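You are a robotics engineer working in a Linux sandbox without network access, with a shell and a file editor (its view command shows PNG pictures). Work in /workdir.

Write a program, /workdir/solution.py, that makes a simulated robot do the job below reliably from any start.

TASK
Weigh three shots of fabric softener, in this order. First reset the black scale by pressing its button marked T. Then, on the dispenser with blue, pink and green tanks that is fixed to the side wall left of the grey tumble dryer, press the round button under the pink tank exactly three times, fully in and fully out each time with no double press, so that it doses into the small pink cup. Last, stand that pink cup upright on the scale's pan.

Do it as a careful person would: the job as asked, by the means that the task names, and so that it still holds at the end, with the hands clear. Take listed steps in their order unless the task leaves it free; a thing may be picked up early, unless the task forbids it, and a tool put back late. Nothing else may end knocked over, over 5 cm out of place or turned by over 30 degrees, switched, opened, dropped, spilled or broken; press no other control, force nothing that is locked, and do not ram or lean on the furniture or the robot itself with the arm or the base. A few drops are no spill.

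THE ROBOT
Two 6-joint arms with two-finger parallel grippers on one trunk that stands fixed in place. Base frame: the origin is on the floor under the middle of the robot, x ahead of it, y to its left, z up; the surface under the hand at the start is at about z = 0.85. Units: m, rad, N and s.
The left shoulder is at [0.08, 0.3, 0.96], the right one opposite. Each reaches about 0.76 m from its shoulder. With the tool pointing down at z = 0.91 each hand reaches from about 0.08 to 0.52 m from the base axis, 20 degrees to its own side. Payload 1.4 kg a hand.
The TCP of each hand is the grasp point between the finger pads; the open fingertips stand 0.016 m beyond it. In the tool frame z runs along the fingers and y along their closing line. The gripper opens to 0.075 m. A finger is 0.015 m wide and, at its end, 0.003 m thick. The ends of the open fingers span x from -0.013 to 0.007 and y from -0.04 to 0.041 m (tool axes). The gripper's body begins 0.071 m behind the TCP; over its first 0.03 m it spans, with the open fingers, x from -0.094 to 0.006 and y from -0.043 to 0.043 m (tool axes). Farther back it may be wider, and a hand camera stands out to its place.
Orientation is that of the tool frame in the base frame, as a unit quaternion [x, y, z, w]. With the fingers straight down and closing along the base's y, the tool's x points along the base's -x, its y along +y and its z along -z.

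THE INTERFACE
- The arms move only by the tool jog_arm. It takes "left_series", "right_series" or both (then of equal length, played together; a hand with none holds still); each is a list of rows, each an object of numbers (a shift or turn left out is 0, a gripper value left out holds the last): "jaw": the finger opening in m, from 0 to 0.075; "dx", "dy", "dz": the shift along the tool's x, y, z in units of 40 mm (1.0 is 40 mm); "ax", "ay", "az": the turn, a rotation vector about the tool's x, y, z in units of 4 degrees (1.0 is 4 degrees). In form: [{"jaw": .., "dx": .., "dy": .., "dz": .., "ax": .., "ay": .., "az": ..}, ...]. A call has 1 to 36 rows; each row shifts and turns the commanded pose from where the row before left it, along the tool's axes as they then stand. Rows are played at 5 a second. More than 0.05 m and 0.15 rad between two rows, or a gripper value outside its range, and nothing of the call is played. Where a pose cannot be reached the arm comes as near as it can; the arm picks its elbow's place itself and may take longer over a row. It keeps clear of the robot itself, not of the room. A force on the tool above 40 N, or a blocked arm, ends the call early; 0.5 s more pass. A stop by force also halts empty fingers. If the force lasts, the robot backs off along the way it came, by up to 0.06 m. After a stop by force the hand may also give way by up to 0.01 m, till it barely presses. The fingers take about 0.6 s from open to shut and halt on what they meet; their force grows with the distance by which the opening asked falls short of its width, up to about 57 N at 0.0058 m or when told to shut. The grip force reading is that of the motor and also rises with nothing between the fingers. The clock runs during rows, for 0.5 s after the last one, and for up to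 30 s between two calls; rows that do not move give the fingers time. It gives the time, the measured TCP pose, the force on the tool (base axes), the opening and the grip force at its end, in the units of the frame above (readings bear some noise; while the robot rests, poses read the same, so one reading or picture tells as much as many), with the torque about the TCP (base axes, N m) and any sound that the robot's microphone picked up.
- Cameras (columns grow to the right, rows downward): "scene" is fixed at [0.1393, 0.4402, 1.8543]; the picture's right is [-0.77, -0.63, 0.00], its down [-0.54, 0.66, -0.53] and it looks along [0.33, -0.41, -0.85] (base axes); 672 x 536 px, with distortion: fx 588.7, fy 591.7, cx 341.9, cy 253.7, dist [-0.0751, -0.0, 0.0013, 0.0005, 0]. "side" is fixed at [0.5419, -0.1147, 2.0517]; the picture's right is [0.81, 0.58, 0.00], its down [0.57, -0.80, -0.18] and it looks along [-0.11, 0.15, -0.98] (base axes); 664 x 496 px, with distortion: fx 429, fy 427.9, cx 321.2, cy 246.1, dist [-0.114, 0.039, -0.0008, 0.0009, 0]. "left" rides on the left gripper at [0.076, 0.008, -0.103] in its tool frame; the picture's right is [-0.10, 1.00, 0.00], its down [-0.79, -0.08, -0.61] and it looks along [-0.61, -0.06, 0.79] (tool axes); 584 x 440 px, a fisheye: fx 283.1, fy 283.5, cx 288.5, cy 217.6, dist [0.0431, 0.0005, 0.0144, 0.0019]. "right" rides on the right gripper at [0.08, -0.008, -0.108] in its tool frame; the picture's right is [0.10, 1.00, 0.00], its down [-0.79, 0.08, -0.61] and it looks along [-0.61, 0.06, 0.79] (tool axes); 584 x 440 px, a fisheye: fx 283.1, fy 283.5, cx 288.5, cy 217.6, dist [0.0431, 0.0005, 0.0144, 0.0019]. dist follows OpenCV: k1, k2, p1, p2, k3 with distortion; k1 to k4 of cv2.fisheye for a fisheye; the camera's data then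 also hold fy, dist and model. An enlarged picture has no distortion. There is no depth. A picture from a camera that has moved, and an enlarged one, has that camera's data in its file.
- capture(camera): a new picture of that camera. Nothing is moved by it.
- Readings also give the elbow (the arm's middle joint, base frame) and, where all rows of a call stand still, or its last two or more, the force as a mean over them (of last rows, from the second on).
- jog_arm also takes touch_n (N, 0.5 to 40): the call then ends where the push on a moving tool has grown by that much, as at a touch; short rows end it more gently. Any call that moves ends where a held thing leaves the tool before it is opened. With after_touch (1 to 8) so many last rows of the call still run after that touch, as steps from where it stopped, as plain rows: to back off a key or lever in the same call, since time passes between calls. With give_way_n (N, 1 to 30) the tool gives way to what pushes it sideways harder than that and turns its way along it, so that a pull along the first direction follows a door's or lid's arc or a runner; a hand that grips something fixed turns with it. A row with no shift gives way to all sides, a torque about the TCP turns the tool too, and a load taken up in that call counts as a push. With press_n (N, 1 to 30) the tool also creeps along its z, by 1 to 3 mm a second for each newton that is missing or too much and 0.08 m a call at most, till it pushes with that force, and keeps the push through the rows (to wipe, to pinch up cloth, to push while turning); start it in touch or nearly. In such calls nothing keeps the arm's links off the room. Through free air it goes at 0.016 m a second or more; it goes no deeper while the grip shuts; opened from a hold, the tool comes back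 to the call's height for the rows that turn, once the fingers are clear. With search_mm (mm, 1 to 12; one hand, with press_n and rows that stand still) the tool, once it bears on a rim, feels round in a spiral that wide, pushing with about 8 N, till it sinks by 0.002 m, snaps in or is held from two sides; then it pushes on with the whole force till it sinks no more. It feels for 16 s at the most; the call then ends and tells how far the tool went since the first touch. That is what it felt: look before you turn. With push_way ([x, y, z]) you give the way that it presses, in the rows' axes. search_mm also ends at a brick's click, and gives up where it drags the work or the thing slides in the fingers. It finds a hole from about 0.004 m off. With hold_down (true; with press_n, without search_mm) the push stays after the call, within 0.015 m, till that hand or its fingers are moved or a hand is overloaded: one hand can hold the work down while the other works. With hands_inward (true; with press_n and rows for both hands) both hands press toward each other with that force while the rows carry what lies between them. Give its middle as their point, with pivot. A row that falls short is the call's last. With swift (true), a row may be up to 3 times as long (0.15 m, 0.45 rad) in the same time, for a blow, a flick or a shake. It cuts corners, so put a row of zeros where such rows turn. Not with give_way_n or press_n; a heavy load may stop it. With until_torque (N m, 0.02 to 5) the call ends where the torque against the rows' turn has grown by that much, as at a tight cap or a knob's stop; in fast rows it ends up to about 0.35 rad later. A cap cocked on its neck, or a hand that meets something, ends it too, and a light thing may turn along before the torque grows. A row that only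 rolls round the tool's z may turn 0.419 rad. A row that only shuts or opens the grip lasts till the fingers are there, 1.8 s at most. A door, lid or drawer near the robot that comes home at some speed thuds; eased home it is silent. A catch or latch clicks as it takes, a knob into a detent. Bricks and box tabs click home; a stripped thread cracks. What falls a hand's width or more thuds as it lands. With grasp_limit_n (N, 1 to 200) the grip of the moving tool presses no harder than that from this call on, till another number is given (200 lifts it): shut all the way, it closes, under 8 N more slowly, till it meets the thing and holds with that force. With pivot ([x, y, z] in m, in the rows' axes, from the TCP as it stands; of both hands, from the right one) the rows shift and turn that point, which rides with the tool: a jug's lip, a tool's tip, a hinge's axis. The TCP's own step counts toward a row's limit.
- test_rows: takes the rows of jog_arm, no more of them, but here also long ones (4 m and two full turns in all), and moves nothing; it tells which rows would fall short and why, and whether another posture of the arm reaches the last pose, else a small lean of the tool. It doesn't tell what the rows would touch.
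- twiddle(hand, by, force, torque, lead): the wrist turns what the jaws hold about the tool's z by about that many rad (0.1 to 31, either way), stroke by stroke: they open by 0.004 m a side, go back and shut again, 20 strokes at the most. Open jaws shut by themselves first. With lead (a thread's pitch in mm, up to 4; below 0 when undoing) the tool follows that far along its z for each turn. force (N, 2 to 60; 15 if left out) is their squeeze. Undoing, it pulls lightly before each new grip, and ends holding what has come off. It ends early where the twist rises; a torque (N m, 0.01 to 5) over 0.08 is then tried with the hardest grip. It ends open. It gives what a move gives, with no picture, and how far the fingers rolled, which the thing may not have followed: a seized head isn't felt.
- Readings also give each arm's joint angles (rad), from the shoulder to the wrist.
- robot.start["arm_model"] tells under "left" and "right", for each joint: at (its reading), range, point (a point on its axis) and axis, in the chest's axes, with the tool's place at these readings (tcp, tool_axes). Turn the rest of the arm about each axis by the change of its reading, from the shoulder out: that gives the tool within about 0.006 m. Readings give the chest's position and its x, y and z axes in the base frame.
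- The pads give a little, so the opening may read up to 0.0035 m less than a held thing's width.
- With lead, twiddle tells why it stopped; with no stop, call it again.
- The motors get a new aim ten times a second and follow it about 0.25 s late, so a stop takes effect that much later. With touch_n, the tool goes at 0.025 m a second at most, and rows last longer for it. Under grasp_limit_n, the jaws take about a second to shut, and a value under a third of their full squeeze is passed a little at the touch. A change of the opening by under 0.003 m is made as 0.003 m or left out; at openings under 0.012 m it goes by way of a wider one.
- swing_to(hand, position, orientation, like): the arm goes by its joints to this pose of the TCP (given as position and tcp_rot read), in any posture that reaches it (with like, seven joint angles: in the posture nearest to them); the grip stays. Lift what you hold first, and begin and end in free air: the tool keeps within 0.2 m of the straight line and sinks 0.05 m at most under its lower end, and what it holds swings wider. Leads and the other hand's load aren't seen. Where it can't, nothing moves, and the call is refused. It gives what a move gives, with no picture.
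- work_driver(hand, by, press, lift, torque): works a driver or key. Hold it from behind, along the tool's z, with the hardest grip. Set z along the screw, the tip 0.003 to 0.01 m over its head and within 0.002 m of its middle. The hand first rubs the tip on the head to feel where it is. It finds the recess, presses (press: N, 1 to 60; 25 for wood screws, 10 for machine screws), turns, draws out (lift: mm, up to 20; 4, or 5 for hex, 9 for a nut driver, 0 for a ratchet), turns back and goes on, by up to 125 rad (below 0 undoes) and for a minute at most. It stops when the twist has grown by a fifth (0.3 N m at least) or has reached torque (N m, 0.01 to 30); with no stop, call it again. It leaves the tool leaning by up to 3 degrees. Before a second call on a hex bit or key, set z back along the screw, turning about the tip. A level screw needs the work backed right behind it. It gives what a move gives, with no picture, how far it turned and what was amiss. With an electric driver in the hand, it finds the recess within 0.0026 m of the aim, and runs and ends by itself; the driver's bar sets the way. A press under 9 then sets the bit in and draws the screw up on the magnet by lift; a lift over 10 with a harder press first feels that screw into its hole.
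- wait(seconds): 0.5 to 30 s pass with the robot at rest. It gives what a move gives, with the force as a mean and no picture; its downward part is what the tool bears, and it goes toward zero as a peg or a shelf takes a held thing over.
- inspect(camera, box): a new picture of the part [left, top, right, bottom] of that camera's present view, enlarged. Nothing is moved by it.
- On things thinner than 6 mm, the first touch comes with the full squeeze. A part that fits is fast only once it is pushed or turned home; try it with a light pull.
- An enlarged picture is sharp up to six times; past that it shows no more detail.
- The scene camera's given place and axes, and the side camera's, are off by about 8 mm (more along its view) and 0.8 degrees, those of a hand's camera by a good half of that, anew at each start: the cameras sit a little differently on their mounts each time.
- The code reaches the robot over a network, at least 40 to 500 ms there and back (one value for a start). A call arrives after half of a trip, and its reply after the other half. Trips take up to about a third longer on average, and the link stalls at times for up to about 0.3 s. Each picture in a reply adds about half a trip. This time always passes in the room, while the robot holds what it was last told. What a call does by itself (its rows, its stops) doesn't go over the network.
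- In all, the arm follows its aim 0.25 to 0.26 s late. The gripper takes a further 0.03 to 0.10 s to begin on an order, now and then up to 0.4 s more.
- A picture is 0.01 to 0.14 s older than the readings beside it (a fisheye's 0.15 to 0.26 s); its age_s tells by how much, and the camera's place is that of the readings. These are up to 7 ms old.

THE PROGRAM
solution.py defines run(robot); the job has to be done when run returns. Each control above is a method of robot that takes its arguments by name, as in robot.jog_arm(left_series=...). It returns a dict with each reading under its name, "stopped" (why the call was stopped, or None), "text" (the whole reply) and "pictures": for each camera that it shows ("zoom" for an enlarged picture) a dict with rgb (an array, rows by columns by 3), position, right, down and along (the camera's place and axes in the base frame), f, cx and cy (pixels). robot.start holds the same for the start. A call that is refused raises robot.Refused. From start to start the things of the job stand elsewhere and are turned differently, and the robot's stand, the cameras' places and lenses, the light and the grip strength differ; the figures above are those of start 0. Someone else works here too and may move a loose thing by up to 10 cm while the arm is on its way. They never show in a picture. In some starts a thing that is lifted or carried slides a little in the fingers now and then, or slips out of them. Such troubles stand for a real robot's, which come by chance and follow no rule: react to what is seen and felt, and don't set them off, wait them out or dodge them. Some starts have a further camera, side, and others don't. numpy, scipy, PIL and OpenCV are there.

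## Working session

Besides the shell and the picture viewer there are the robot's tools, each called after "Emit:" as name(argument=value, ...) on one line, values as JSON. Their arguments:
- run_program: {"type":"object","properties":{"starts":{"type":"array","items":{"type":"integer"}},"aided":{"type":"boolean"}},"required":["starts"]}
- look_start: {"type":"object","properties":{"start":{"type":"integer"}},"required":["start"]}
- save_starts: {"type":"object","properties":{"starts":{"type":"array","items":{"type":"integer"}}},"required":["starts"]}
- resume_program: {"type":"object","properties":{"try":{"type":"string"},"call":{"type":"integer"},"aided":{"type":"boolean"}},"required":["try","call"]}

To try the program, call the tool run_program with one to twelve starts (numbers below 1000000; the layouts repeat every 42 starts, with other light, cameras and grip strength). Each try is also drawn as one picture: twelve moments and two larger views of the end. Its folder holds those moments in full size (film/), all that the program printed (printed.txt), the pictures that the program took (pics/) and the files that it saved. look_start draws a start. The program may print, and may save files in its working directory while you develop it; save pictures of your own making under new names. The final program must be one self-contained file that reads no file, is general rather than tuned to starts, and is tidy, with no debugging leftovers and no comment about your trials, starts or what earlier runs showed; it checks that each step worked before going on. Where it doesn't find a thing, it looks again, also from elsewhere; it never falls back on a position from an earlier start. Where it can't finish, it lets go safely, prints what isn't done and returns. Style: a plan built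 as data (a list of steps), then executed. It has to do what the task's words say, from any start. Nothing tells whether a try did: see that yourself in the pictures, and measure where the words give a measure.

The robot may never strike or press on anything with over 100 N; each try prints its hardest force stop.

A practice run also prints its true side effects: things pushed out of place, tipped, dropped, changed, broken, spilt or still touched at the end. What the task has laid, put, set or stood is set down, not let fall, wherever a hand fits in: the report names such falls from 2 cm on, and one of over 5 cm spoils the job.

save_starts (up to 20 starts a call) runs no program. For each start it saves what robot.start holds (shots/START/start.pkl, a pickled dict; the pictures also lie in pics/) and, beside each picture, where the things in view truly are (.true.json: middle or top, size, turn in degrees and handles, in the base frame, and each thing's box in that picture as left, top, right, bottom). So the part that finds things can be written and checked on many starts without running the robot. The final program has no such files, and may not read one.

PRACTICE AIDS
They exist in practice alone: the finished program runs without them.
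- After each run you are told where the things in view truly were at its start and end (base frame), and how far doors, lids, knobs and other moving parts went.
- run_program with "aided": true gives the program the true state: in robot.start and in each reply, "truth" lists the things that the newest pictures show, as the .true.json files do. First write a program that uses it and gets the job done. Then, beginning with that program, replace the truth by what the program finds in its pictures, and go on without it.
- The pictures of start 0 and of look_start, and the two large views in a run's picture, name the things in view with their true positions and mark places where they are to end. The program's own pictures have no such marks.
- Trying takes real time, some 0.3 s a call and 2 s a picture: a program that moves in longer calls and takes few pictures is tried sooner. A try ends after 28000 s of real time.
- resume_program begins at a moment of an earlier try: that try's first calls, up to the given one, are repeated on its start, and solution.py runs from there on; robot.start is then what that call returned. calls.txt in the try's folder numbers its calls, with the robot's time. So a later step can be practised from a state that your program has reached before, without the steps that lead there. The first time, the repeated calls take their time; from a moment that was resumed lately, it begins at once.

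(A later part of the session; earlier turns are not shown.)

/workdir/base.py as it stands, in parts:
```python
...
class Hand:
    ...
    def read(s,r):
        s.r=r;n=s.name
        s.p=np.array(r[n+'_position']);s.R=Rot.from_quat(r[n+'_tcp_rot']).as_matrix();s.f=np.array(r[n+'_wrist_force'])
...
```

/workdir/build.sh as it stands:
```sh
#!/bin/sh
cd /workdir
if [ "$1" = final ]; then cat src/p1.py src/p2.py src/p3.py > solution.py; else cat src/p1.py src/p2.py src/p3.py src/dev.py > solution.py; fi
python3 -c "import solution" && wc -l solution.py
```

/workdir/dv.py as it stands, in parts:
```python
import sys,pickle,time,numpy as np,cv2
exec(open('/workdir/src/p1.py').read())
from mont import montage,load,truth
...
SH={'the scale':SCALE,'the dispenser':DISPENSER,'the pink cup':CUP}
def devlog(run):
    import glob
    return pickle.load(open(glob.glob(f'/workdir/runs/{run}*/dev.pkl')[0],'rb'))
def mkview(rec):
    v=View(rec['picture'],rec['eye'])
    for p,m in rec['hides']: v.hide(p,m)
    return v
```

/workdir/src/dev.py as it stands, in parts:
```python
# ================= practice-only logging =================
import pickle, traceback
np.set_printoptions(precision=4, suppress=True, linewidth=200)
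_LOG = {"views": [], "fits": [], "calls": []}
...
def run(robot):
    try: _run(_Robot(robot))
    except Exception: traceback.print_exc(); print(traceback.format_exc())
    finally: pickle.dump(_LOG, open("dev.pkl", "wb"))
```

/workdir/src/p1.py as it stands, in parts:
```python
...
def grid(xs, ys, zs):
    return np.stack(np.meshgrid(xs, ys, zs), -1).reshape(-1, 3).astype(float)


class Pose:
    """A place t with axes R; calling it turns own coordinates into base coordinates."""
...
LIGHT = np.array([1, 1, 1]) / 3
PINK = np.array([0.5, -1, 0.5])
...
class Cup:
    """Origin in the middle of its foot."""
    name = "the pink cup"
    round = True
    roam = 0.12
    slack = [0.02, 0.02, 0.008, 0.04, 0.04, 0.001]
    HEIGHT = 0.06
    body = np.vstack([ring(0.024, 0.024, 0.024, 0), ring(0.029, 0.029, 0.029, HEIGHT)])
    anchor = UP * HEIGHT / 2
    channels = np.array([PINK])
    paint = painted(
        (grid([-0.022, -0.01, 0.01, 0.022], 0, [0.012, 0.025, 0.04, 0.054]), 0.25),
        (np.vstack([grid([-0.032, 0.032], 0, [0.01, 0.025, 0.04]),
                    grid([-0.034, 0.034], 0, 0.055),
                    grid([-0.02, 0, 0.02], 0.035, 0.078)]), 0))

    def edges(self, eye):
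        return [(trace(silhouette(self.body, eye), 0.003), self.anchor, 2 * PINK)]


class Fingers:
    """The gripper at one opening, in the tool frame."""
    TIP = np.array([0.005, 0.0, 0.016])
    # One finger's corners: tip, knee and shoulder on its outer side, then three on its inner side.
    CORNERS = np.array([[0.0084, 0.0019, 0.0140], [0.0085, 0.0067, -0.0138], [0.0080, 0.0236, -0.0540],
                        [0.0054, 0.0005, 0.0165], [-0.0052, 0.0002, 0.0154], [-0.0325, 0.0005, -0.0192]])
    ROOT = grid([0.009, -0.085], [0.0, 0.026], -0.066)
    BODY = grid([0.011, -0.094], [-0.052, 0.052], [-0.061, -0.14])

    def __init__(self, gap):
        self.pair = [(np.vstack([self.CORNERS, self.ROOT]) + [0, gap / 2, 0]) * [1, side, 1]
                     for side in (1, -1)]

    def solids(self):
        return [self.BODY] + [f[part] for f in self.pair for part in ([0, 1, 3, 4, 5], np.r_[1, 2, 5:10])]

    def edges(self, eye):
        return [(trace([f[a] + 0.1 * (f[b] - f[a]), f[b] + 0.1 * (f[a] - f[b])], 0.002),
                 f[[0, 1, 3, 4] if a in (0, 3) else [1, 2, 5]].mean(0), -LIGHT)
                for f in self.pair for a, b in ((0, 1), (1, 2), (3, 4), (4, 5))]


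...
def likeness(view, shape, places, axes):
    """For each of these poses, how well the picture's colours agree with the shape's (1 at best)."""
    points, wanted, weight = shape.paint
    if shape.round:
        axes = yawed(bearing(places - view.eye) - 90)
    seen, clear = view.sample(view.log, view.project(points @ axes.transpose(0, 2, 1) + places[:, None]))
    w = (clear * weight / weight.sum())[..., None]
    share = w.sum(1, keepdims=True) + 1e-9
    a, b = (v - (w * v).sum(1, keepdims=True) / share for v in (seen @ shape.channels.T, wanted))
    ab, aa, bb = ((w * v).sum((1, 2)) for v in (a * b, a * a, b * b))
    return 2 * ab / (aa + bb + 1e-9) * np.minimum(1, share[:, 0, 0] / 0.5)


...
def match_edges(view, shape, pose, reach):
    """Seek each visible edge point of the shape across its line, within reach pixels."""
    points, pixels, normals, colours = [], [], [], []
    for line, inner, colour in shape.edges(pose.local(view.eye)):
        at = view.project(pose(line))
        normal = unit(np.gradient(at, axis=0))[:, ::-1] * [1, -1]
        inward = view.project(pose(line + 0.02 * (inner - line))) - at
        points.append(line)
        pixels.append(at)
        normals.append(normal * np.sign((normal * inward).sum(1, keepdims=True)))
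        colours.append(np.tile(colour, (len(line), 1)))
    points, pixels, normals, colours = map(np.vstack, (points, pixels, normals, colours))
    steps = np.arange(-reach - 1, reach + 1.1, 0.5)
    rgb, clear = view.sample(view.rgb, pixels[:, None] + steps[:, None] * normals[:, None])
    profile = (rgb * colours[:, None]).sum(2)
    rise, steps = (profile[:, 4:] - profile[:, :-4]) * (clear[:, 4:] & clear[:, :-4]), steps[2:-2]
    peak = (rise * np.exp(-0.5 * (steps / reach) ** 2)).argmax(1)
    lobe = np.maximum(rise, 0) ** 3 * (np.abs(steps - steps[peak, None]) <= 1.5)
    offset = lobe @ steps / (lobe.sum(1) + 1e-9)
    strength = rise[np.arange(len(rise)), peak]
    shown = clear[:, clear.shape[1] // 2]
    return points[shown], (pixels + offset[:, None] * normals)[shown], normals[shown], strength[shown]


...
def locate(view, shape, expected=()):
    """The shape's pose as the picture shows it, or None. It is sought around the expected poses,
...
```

View /workdir/my/s0.png

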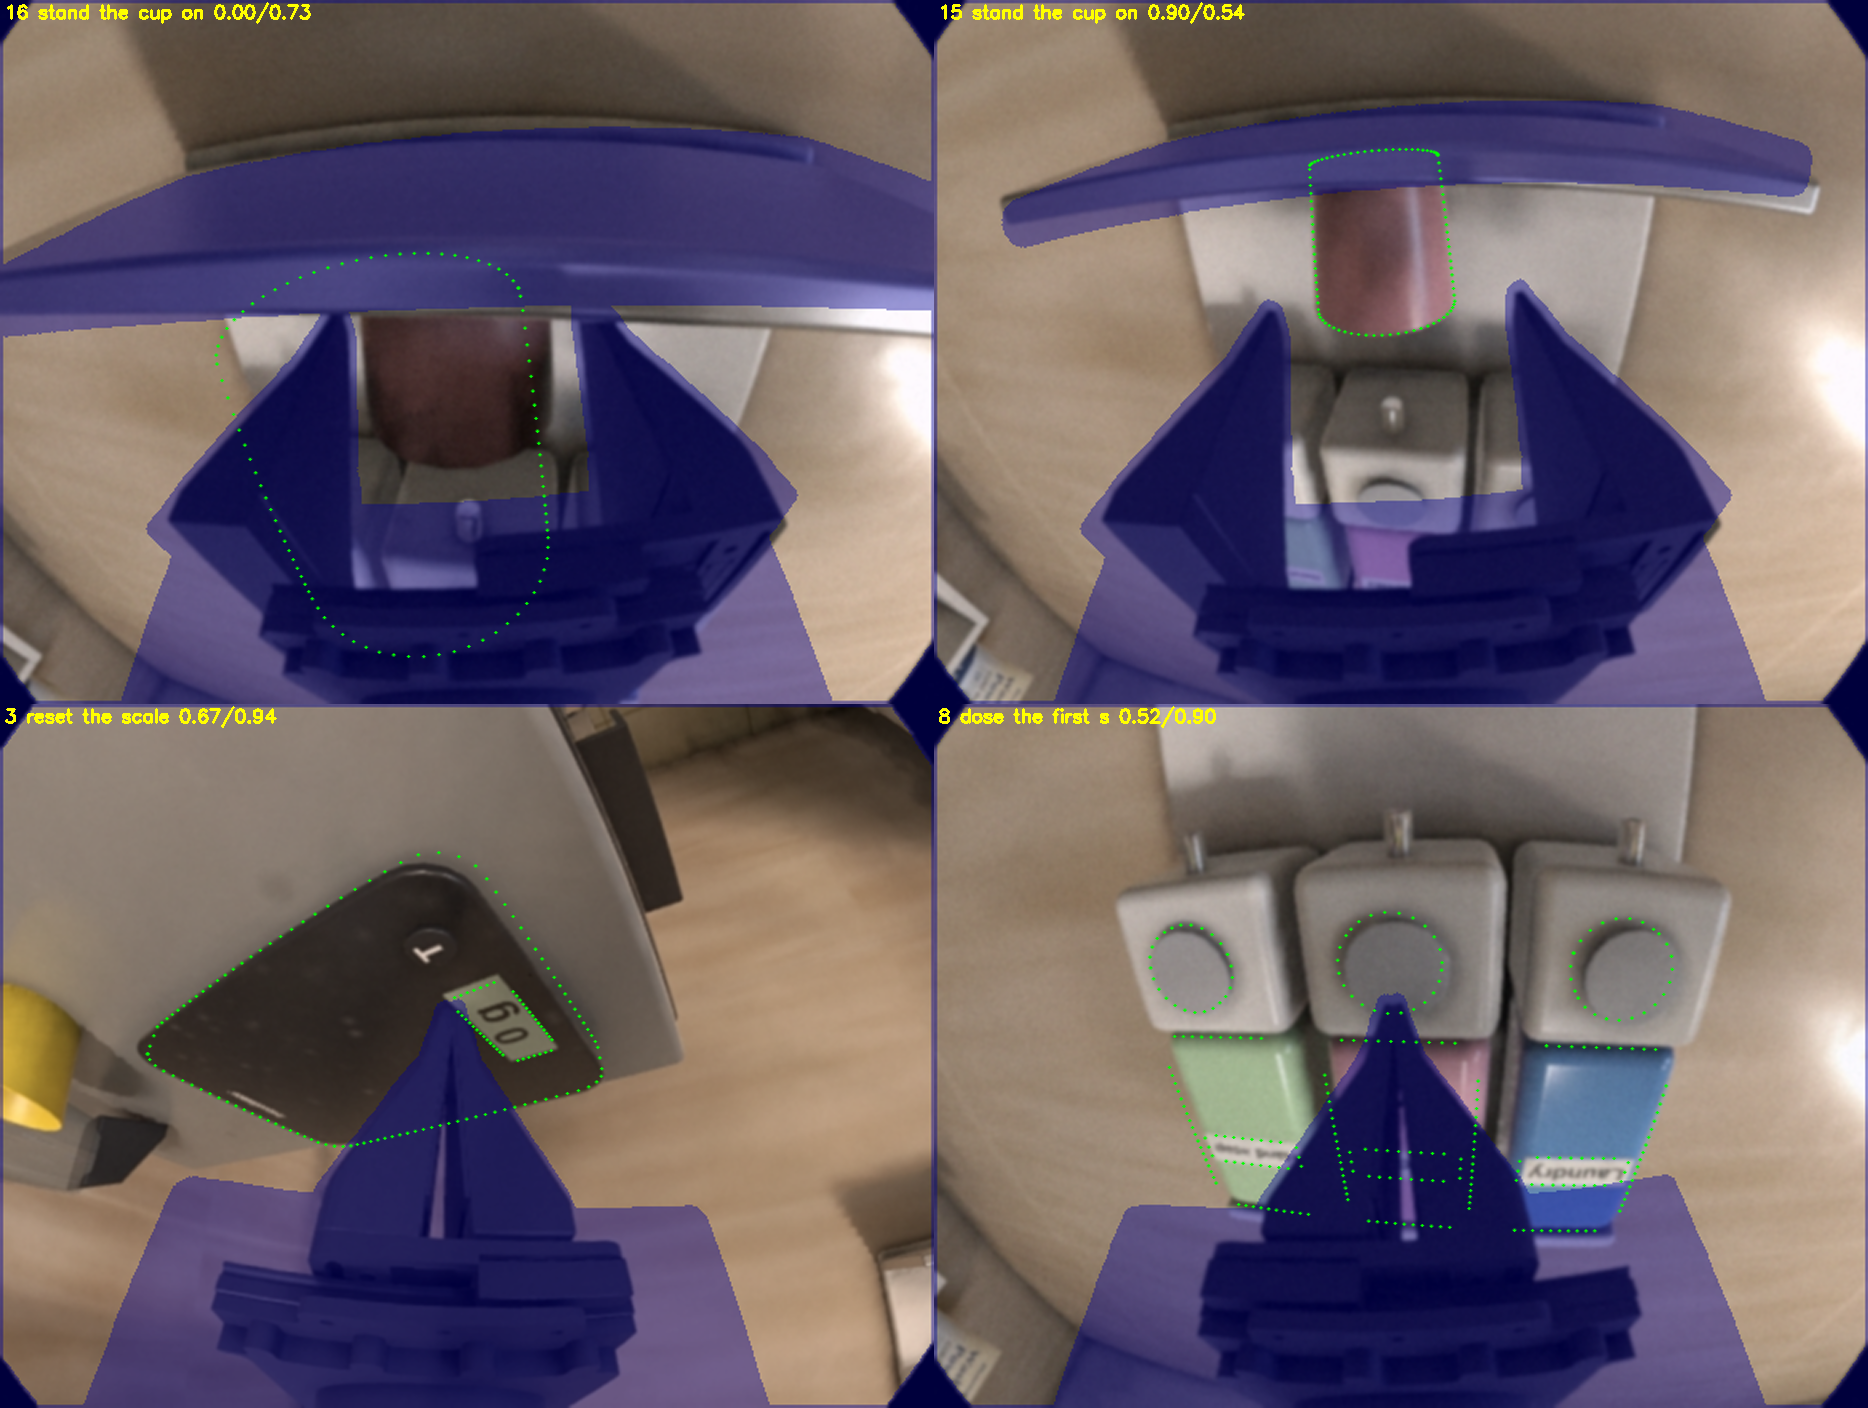

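```bash
cd /workdir; python3 - <<'EOF'
s=open('/workdir/src/p1.py').read()
s=s.replace('''        (np.vstack([grid([-0.032, 0.032], 0, [0.01, 0.025, 0.04]),
                    grid([-0.034, 0.034], 0, 0.055),
                    grid([-0.02, 0, 0.02], 0.035, 0.078)]), 0))
''','''        (grid([-0.04, -0.032, 0.032, 0.04], 0, [0.012, 0.025, 0.04, 0.054]), 0))
''').replace('''[0.012, 0.025, 0.04, 0.054]), 0.25),''','''[0.012, 0.025, 0.04, 0.054]), 0.22),''')
s=s.replace('''self.anchor, 2 * PINK)]''','''self.anchor, [2 * PINK, -0.4 * LIGHT])]''')
s=s.replace('''    a, b = (v - (w * v).sum(1, keepdims=True) / share for v in (seen @ shape.channels.T, wanted))
''','''    a, b = seen @ shape.channels.T, wanted
    if shape.round:
        a = np.clip(a, 0, 0.4)
    else:
        a, b = (v - (w * v).sum(1, keepdims=True) / share for v in (a, b))
''').replace('share[:, 0, 0] / 0.5)','share[:, 0, 0] / 0.4)')
s=s.replace('''        colours.append(np.tile(colour, (len(line), 1)))''','''        colours.append(np.broadcast_to(colour, (len(line), 2, 3)))''')
s=s.replace('''    profile = (rgb * colours[:, None]).sum(2)
    rise, steps = (profile[:, 4:] - profile[:, :-4]) * (clear[:, 4:] & clear[:, :-4]), steps[2:-2]
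''','''    rise = ((rgb[:, 4:] - rgb[:, :-4]) @ colours.transpose(0, 2, 1)).max(2) * (clear[:, 4:] & clear[:, :-4])
    steps = steps[2:-2]
''')
s=s.replace('''    BODY = grid([0.011, -0.094], [-0.052, 0.052], [-0.061, -0.14])''','''    BODY = grid([0.009, -0.094], [-0.044, 0.044], [-0.064, -0.14])''')
open('/workdir/src/p1.py','w').write(s)
EOF
cat > re.py.txt <<'EOF'
EOF
rm re.py.txt
cat > redo.py <<'EOF'
from dv import *
# re-run locate offline on logged views
import glob
runs=sys.argv[1].split(',');only=sys.argv[2] if len(sys.argv)>2 else ''
_f=fit;last=[]
def fit(*a,**k):
    r=_f(*a,**k);last.append(r);return r
for run in runs:
    L=devlog(run)
    for i,name,exp,res in L['locs']:
        if only not in name: continue
        v=mkview(L['views'][i]);sh=SH[name];last.clear()
        p=locate(v,sh,[Pose(*e) for e in exp])
        print(run,i,name,L['views'][i]['step'][:22],'|',' '.join(f'{a:.2f}/{likeness(v,sh,q.t[None],q.R[None])[0]:.2f}' for q,a in last),None if p is None else p.t,None if p is None or res is None else ((p.t-res[0])*1000).round(0))
EOF
python3 redo.py 007 cup; ./build.sh
```

```text
007 7 the pink cup dose the first shot |  [0.5676 0.3232 0.9993] [-0. -0. -0.]
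007 9 the pink cup dose the second shot |  [0.5687 0.3213 0.9995] [-1. -1.  0.]
007 11 the pink cup dose the third shot |  [0.5673 0.3227 0.9999] [-0. -0. -0.]
007 14 the pink cup stand the cup on the d |  [0.5681 0.3218 0.9993] [-0. -0. -0.]
007 15 the pink cup stand the cup on the d |  [0.5687 0.3166 0.9955] [-0.  0.  0.]
007 16 the pink cup stand the cup on the d |  [0.5701 0.316  0.9946] None
007 17 the pink cup stand the cup on the d |  [0.5661 0.325  1.0028] [-0. -0.  0.]
007 18 the pink cup stand the cup on the d |  [0.5671 0.3227 0.9994] [ 0. -0. -0.]
007 19 the pink cup stand the cup on the d |  [0.5686 0.3187 0.995 ] [-0. -0. -0.]
007 20 the pink cup stand the cup on the d |  [0.5704 0.3144 0.9941] None
007 21 the pink cup stand the cup on the d |  [0.5668 0.3257 1.0024] [ 0.  0. -0.]
007 22 the pink cup stand the cup on the d |  [0.5675 0.3231 0.9993] [-0. -0. -0.]
007 23 the pink cup stand the cup on the d |  [0.5688 0.3184 0.9949] [-1. -0. -1.]
007 24 the pink cup stand the cup on the d |  [0.5712 0.3149 0.9948] None
007 25 the pink cup stand the cup on the d |  [0.5662 0.3247 1.0026] [-0. -0.  0.]
007 26 the pink cup stand the cup on the d |  [0.5665 0.3227 0.9992] [-1. -1.  0.]
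007 27 the pink cup stand the cup on the d |  [0.5686 0.3184 0.9952] [-1. -0. -0.]
007 28 the pink cup stand the cup on the d |  [0.5701 0.3149 0.994 ] None
007 29 the pink cup stand the cup on the d |  [0.5665 0.3253 1.0024] [ 0.  0. -0.]
992 solution.py
```

```bash
cd /workdir; python3 - <<'EOF'
s=open('src/dev.py').read()
s=s.replace('''import pickle, traceback
''','''import pickle, traceback, builtins
_TR = []
def print(*a):
    line = " ".join(map(str, a)); _TR.append(line)
    if not line.startswith(("  ", "==")): builtins.print(line)
''').replace('''    except Exception: traceback.print_exc(); print(traceback.format_exc())
    finally: pickle.dump(_LOG, open("dev.pkl", "wb"))''','''    except Exception: print(traceback.format_exc())
    finally: pickle.dump(_LOG, open("dev.pkl", "wb")); open("trace.txt", "w").write("\\n".join(_TR) + "\\n")''')
open('src/dev.py','w').write(s)
s=open('redo.py').read()
s=s.replace("for run in runs:","import dv;dv.fit=fit\nfor run in runs:")
open('redo.py','w').write(s)
EOF
./build.sh
```

```text
996 solution.py
```

Emit:
run_program(starts=[3,15,31,21], aided=true)

```text
start 3: the program ran to its end; ended at 198 s after 146 calls; force stops 0; side effects: none; picture: runs/008_start3/film.png
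truly, at the start (base frame, m): powder scale tare button middle [0.544, -0.226, 0.869], slid to -0.0 (shut 0.0, open 0.002); softener dispenser button middle [0.558, 0.303, 1.172], slid to -0.0 (shut 0.0, open 0.005); softener cup middle [0.571, 0.317, 1.03], turned -135.0 degrees; powder scale pan top [0.656, -0.26, 0.868], turned -135.0 degrees; tumble dryer program dial middle [0.403, -0.255, 0.776], turned to 0.0 degrees (shut 0.0, open 315.0); tumble dryer power button middle [0.3, -0.37, 0.76], slid to -0.0 (shut 0.0, open 0.002); powder scale middle [0.643, -0.247, 0.859], turned -135.0 degrees; tumble dryer water tank middle [0.592, -0.184, 0.768], slid to 0.0 (shut 0.0, open 0.2); tumble dryer start button middle [0.225, -0.445, 0.76], slid to -0.0 (shut 0.0, open 0.002); powder cup middle [0.665, -0.467, 0.88], turned -135.0 degrees; dehumidifier button middle [0.233, 0.403, 0.563], slid to -0.0 (shut 0.0, open 0.003); detergent dispenser button middle [0.498, 0.363, 1.172], slid to -0.0 (shut 0.0, open 0.005); dehumidifier plug middle [0.331, 0.642, 0.7], turned -45.0 degrees; soap dispenser button middle [0.618, 0.243, 1.172], slid to -0.0 (shut 0.0, open 0.005); hand vacuum middle [0.722, -0.579, 0.926], turned -135.0 degrees; washing machine soap drawer middle [0.164, -0.652, 0.77], slid to 0.0 (shut 0.0, open 0.2)
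truly, at the end (base frame, m): powder scale tare button middle [0.544, -0.226, 0.869], slid to -0.0 (shut 0.0, open 0.002); softener dispenser button middle [0.558, 0.303, 1.172], slid to -0.0 (shut 0.0, open 0.005); softener cup middle [0.663, -0.257, 0.898], turned 131.0 degrees; powder scale pan top [0.656, -0.26, 0.868], turned -135.0 degrees; detergent dispenser button middle [0.498, 0.363, 1.172], slid to -0.0 (shut 0.0, open 0.005); soap dispenser button middle [0.618, 0.243, 1.172], slid to -0.0 (shut 0.0, open 0.005); tumble dryer program dial middle [0.403, -0.255, 0.776], turned to 0.0 degrees (shut 0.0, open 315.0); tumble dryer power button middle [0.3, -0.37, 0.76], slid to -0.0 (shut 0.0, open 0.002); powder scale middle [0.643, -0.247, 0.859], turned -135.0 degrees; tumble dryer start button middle [0.225, -0.445, 0.76], slid to -0.0 (shut 0.0, open 0.002); tumble dryer water tank middle [0.592, -0.184, 0.768], slid to 0.0 (shut 0.0, open 0.2); powder cup middle [0.665, -0.467, 0.88], turned -135.0 degrees
truly, parts that move: powder scale tare button slides from 0 (shut) to 2 (open) mm: -0 at the start, -0 to 2 on the way, -0 at the end; softener dispenser button slides from 0 (shut) to 5 (open) mm: -0 at the start, -0 to 5 on the way, -0 at the end; tumble dryer program dial turns from 0 (shut) to 315 (open) degrees: 0 at the start, 0 to 0 on the way, 0 at the end; tumble dryer power button slides from 0 (shut) to 2 (open) mm: -0 at the start, -0 to -0 on the way, -0 at the end; tumble dryer water tank slides from 0 (shut) to 200 (open) mm: 0 at the start, 0 to 0 on the way, 0 at the end; tumble dryer start button slides from 0 (shut) to 2 (open) mm: -0 at the start, -0 to -0 on the way, -0 at the end; dehumidifier button slides from 0 (shut) to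 3 (open) mm: -0 at the start, -0 to -0 on the way, -0 at the end; detergent dispenser button slides from 0 (shut) to 5 (open) mm: -0 at the start, -0 to -0 on the way, -0 at the end
Done.

start 15: the program ran to its end; ended at 193 s after 154 calls; force stops 0; side effects: none; picture: runs/008_start15/film.png
truly, at the start (base frame, m): powder scale tare button middle [0.579, -0.12, 0.869], slid to -0.0 (shut 0.0, open 0.002); softener dispenser button middle [0.593, 0.409, 1.172], slid to -0.0 (shut 0.0, open 0.005); softener cup middle [0.607, 0.423, 1.03], turned -135.0 degrees; powder scale pan top [0.692, -0.154, 0.868], turned -135.0 degrees; tumble dryer power button middle [0.335, -0.264, 0.76], slid to -0.0 (shut 0.0, open 0.002); tumble dryer start button middle [0.261, -0.338, 0.76], slid to -0.0 (shut 0.0, open 0.002); tumble dryer program dial middle [0.439, -0.149, 0.776], turned to 0.0 degrees (shut 0.0, open 315.0); powder cup middle [0.7, -0.361, 0.88], turned -135.0 degrees; powder scale middle [0.679, -0.141, 0.859], turned -135.0 degrees; washing machine soap drawer middle [0.2, -0.546, 0.77], slid to 0.0 (shut 0.0, open 0.2); tumble dryer water tank middle [0.627, -0.078, 0.768], slid to 0.0 (shut 0.0, open 0.2); detergent dispenser button middle [0.533, 0.47, 1.172], slid to -0.0 (shut 0.0, open 0.005); soap dispenser button middle [0.653, 0.349, 1.172], slid to -0.0 (shut 0.0, open 0.005); hand vacuum middle [0.757, -0.473, 0.926], turned -135.0 degrees; hand vacuum power button middle [0.701, -0.53, 1.002], slid to -0.0 (shut 0.0, open 0.002); dehumidifier button middle [0.269, 0.509, 0.563], slid to -0.0 (shut 0.0, open 0.003)
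truly, at the end (base frame, m): powder scale tare button middle [0.579, -0.12, 0.869], slid to -0.0 (shut 0.0, open 0.002); softener dispenser button middle [0.593, 0.409, 1.172], slid to -0.0 (shut 0.0, open 0.005); softener cup middle [0.704, -0.143, 0.898], turned 138.0 degrees; powder scale pan top [0.692, -0.154, 0.868], turned -135.0 degrees; powder scale middle [0.679, -0.141, 0.859], turned -135.0 degrees; tumble dryer water tank middle [0.627, -0.078, 0.768], slid to 0.0 (shut 0.0, open 0.2); powder cup middle [0.7, -0.361, 0.88], turned -135.0 degrees; tumble dryer program dial middle [0.439, -0.149, 0.776], turned to 0.0 degrees (shut 0.0, open 315.0); detergent dispenser button middle [0.533, 0.47, 1.172], slid to -0.0 (shut 0.0, open 0.005); hand vacuum middle [0.757, -0.473, 0.926], turned -135.0 degrees; soap dispenser button middle [0.653, 0.349, 1.172], slid to -0.0 (shut 0.0, open 0.005); tumble dryer power button middle [0.335, -0.264, 0.76], slid to -0.0 (shut 0.0, open 0.002)
truly, parts that move: powder scale tare button slides from 0 (shut) to 2 (open) mm: -0 at the start, -0 to 1.4 on the way, -0 at the end; softener dispenser button slides from 0 (shut) to 5 (open) mm: -0 at the start, -0 to 5 on the way, -0 at the end; tumble dryer power button slides from 0 (shut) to 2 (open) mm: -0 at the start, -0 to -0 on the way, -0 at the end; tumble dryer start button slides from 0 (shut) to 2 (open) mm: -0 at the start, -0 to -0 on the way, -0 at the end; tumble dryer program dial turns from 0 (shut) to 315 (open) degrees: 0 at the start, 0 to 0 on the way, 0 at the end; washing machine soap drawer slides from 0 (shut) to 200 (open) mm: 0 at the start, 0 to 0 on the way, 0 at the end; tumble dryer water tank slides from 0 (shut) to 200 (open) mm: 0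 at the start, 0 to 0 on the way, 0 at the end; detergent dispenser button slides from 0 (shut) to 5 (open) mm: -0 at the start, -0 to -0 on the way, -0 at the end
!! trouble: the right arm stopped: out of reach
Stopped: the right arm stopped: out of reach. Not done: check the cup; take the hands clear

start 31: the program ran to its end; ended at 245 s after 167 calls; force stops 0; side effects: none; picture: runs/008_start31/film.png
truly, at the start (base frame, m): powder scale tare button middle [0.473, -0.296, 0.869], slid to -0.0 (shut 0.0, open 0.002); softener dispenser button middle [0.487, 0.233, 1.172], slid to -0.0 (shut 0.0, open 0.005); softener cup middle [0.501, 0.246, 1.03], turned -135.0 degrees; powder scale pan top [0.585, -0.331, 0.868], turned -135.0 degrees; washing machine soap drawer middle [0.094, -0.722, 0.77], slid to 0.0 (shut 0.0, open 0.2); tumble dryer program dial middle [0.333, -0.326, 0.776], turned to 0.0 degrees (shut 0.0, open 315.0); laundry capsule middle [0.085, -0.764, 0.859], turned -135.0 degrees; powder cup middle [0.594, -0.537, 0.88], turned -135.0 degrees; detergent dispenser button middle [0.427, 0.293, 1.172], slid to -0.0 (shut 0.0, open 0.005); laundry capsule middle [0.06, -0.817, 0.859], turned -115.0 degrees; hand vacuum middle [0.651, -0.65, 0.926], turned -135.0 degrees; hand vacuum power button middle [0.594, -0.707, 1.002], slid to -0.0 (shut 0.0, open 0.002); dehumidifier button middle [0.163, 0.332, 0.563], slid to -0.0 (shut 0.0, open 0.003); dehumidifier plug middle [0.26, 0.571, 0.7], turned -45.0 degrees; soap dispenser button middle [0.547, 0.173, 1.172], slid to -0.0 (shut 0.0, open 0.005); powder scale middle [0.573, -0.318, 0.859], turned -135.0 degrees
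truly, at the end (base frame, m): powder scale tare button middle [0.473, -0.296, 0.869], slid to -0.0 (shut 0.0, open 0.002); softener dispenser button middle [0.487, 0.233, 1.172], slid to -0.0 (shut 0.0, open 0.005); softener cup middle [0.509, 0.255, 1.03], turned -136.0 degrees; powder scale pan top [0.585, -0.331, 0.868], turned -135.0 degrees; detergent dispenser button middle [0.427, 0.293, 1.172], slid to -0.0 (shut 0.0, open 0.005); soap dispenser button middle [0.547, 0.173, 1.172], slid to -0.0 (shut 0.0, open 0.005); tumble dryer program dial middle [0.333, -0.326, 0.776], turned to 0.0 degrees (shut 0.0, open 315.0); powder cup middle [0.594, -0.537, 0.88], turned -135.0 degrees; hand vacuum power button middle [0.594, -0.707, 1.002], slid to -0.0 (shut 0.0, open 0.002); powder scale middle [0.573, -0.318, 0.859], turned -135.0 degrees; laundry capsule middle [0.085, -0.764, 0.859], turned -135.0 degrees
truly, parts that move: powder scale tare button slides from 0 (shut) to 2 (open) mm: -0 at the start, -0 to 2 on the way, -0 at the end; softener dispenser button slides from 0 (shut) to 5 (open) mm: -0 at the start, -0 to 5 on the way, -0 at the end; washing machine soap drawer slides from 0 (shut) to 200 (open) mm: 0 at the start, 0 to 0 on the way, 0 at the end; tumble dryer program dial turns from 0 (shut) to 315 (open) degrees: 0 at the start, 0 to 0 on the way, 0 at the end; detergent dispenser button slides from 0 (shut) to 5 (open) mm: -0 at the start, -0 to -0 on the way, -0 at the end; hand vacuum power button slides from 0 (shut) to 2 (open) mm: -0 at the start, -0 to -0 on the way, -0 at the end; dehumidifier button slides from 0 (shut) to 3 (open) mm: -0 at the start, -0 to -0 on the way, -0 at the end; soap dispenser button slides from 0 (shut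) to 5 (open) mm: -0 at the start, -0 to -0 on the way, -0 at the end
!! trouble: the pink cup does not show where it is expected
Stopped: the pink cup does not show where it is expected. Not done: stand the cup on the dryer; stand the cup on the pan; check the cup; take the hands clear

start 21: the program ran to its end; ended at 232 s after 171 calls; force stops 0; side effects: none; picture: runs/008_start21/film.png
truly, at the start (base frame, m): powder scale tare button middle [0.508, -0.261, 0.869], slid to -0.0 (shut 0.0, open 0.002); softener dispenser button middle [0.523, 0.268, 1.172], slid to -0.0 (shut 0.0, open 0.005); softener cup middle [0.536, 0.281, 1.03], turned -135.0 degrees; powder scale pan top [0.621, -0.296, 0.868], turned -135.0 degrees; tumble dryer program dial middle [0.368, -0.29, 0.776], turned to 0.0 degrees (shut 0.0, open 315.0); tumble dryer power button middle [0.264, -0.406, 0.76], slid to -0.0 (shut 0.0, open 0.002); tumble dryer water tank middle [0.556, -0.219, 0.768], slid to 0.0 (shut 0.0, open 0.2); powder scale middle [0.608, -0.283, 0.859], turned -135.0 degrees; powder cup middle [0.629, -0.502, 0.88], turned -135.0 degrees; detergent dispenser button middle [0.462, 0.328, 1.172], slid to -0.0 (shut 0.0, open 0.005); dehumidifier button middle [0.198, 0.368, 0.563], slid to -0.0 (shut 0.0, open 0.003); dehumidifier plug middle [0.296, 0.607, 0.7], turned -45.0 degrees; soap dispenser button middle [0.583, 0.208, 1.172], slid to -0.0 (shut 0.0, open 0.005); hand vacuum middle [0.687, -0.614, 0.926], turned -135.0 degrees; tumble dryer door middle [0.369, -0.301, 0.442], turned to 0.0 degrees (shut 0.0, open 130.0)
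truly, at the end (base frame, m): powder scale tare button middle [0.508, -0.261, 0.869], slid to -0.0 (shut 0.0, open 0.002); softener dispenser button middle [0.523, 0.268, 1.172], slid to -0.0 (shut 0.0, open 0.005); softener cup middle [0.627, -0.289, 0.898], turned 132.0 degrees; powder scale pan top [0.621, -0.296, 0.868], turned -135.0 degrees; detergent dispenser button middle [0.462, 0.328, 1.172], slid to -0.0 (shut 0.0, open 0.005); soap dispenser button middle [0.583, 0.208, 1.172], slid to -0.0 (shut 0.0, open 0.005); tumble dryer program dial middle [0.368, -0.29, 0.776], turned to 0.0 degrees (shut 0.0, open 315.0); powder scale middle [0.608, -0.283, 0.859], turned -135.0 degrees; tumble dryer power button middle [0.264, -0.406, 0.76], slid to -0.0 (shut 0.0, open 0.002); tumble dryer water tank middle [0.556, -0.219, 0.768], slid to 0.0 (shut 0.0, open 0.2); powder cup middle [0.629, -0.502, 0.88], turned -135.0 degrees; tumble dryer start button middle [0.19, -0.48, 0.76], slid to -0.0 (shut 0.0, open 0.002)
truly, parts that move: powder scale tare button slides from 0 (shut) to 2 (open) mm: -0 at the start, -0 to 2 on the way, -0 at the end; softener dispenser button slides from 0 (shut) to 5 (open) mm: -0 at the start, -0 to 5 on the way, -0 at the end; tumble dryer program dial turns from 0 (shut) to 315 (open) degrees: 0 at the start, 0 to 0 on the way, 0 at the end; tumble dryer power button slides from 0 (shut) to 2 (open) mm: -0 at the start, -0 to -0 on the way, -0 at the end; tumble dryer water tank slides from 0 (shut) to 200 (open) mm: 0 at the start, 0 to 0 on the way, 0 at the end; detergent dispenser button slides from 0 (shut) to 5 (open) mm: -0 at the start, -0 to -0 on the way, -0 at the end; dehumidifier button slides from 0 (shut) to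 3 (open) mm: -0 at the start, -0 to -0 on the way, -0 at the end; soap dispenser button slides from 0 (shut) to 5 (open) mm: -0 at the start, -0 to -0 on the way, -0 at the end
Done.
```

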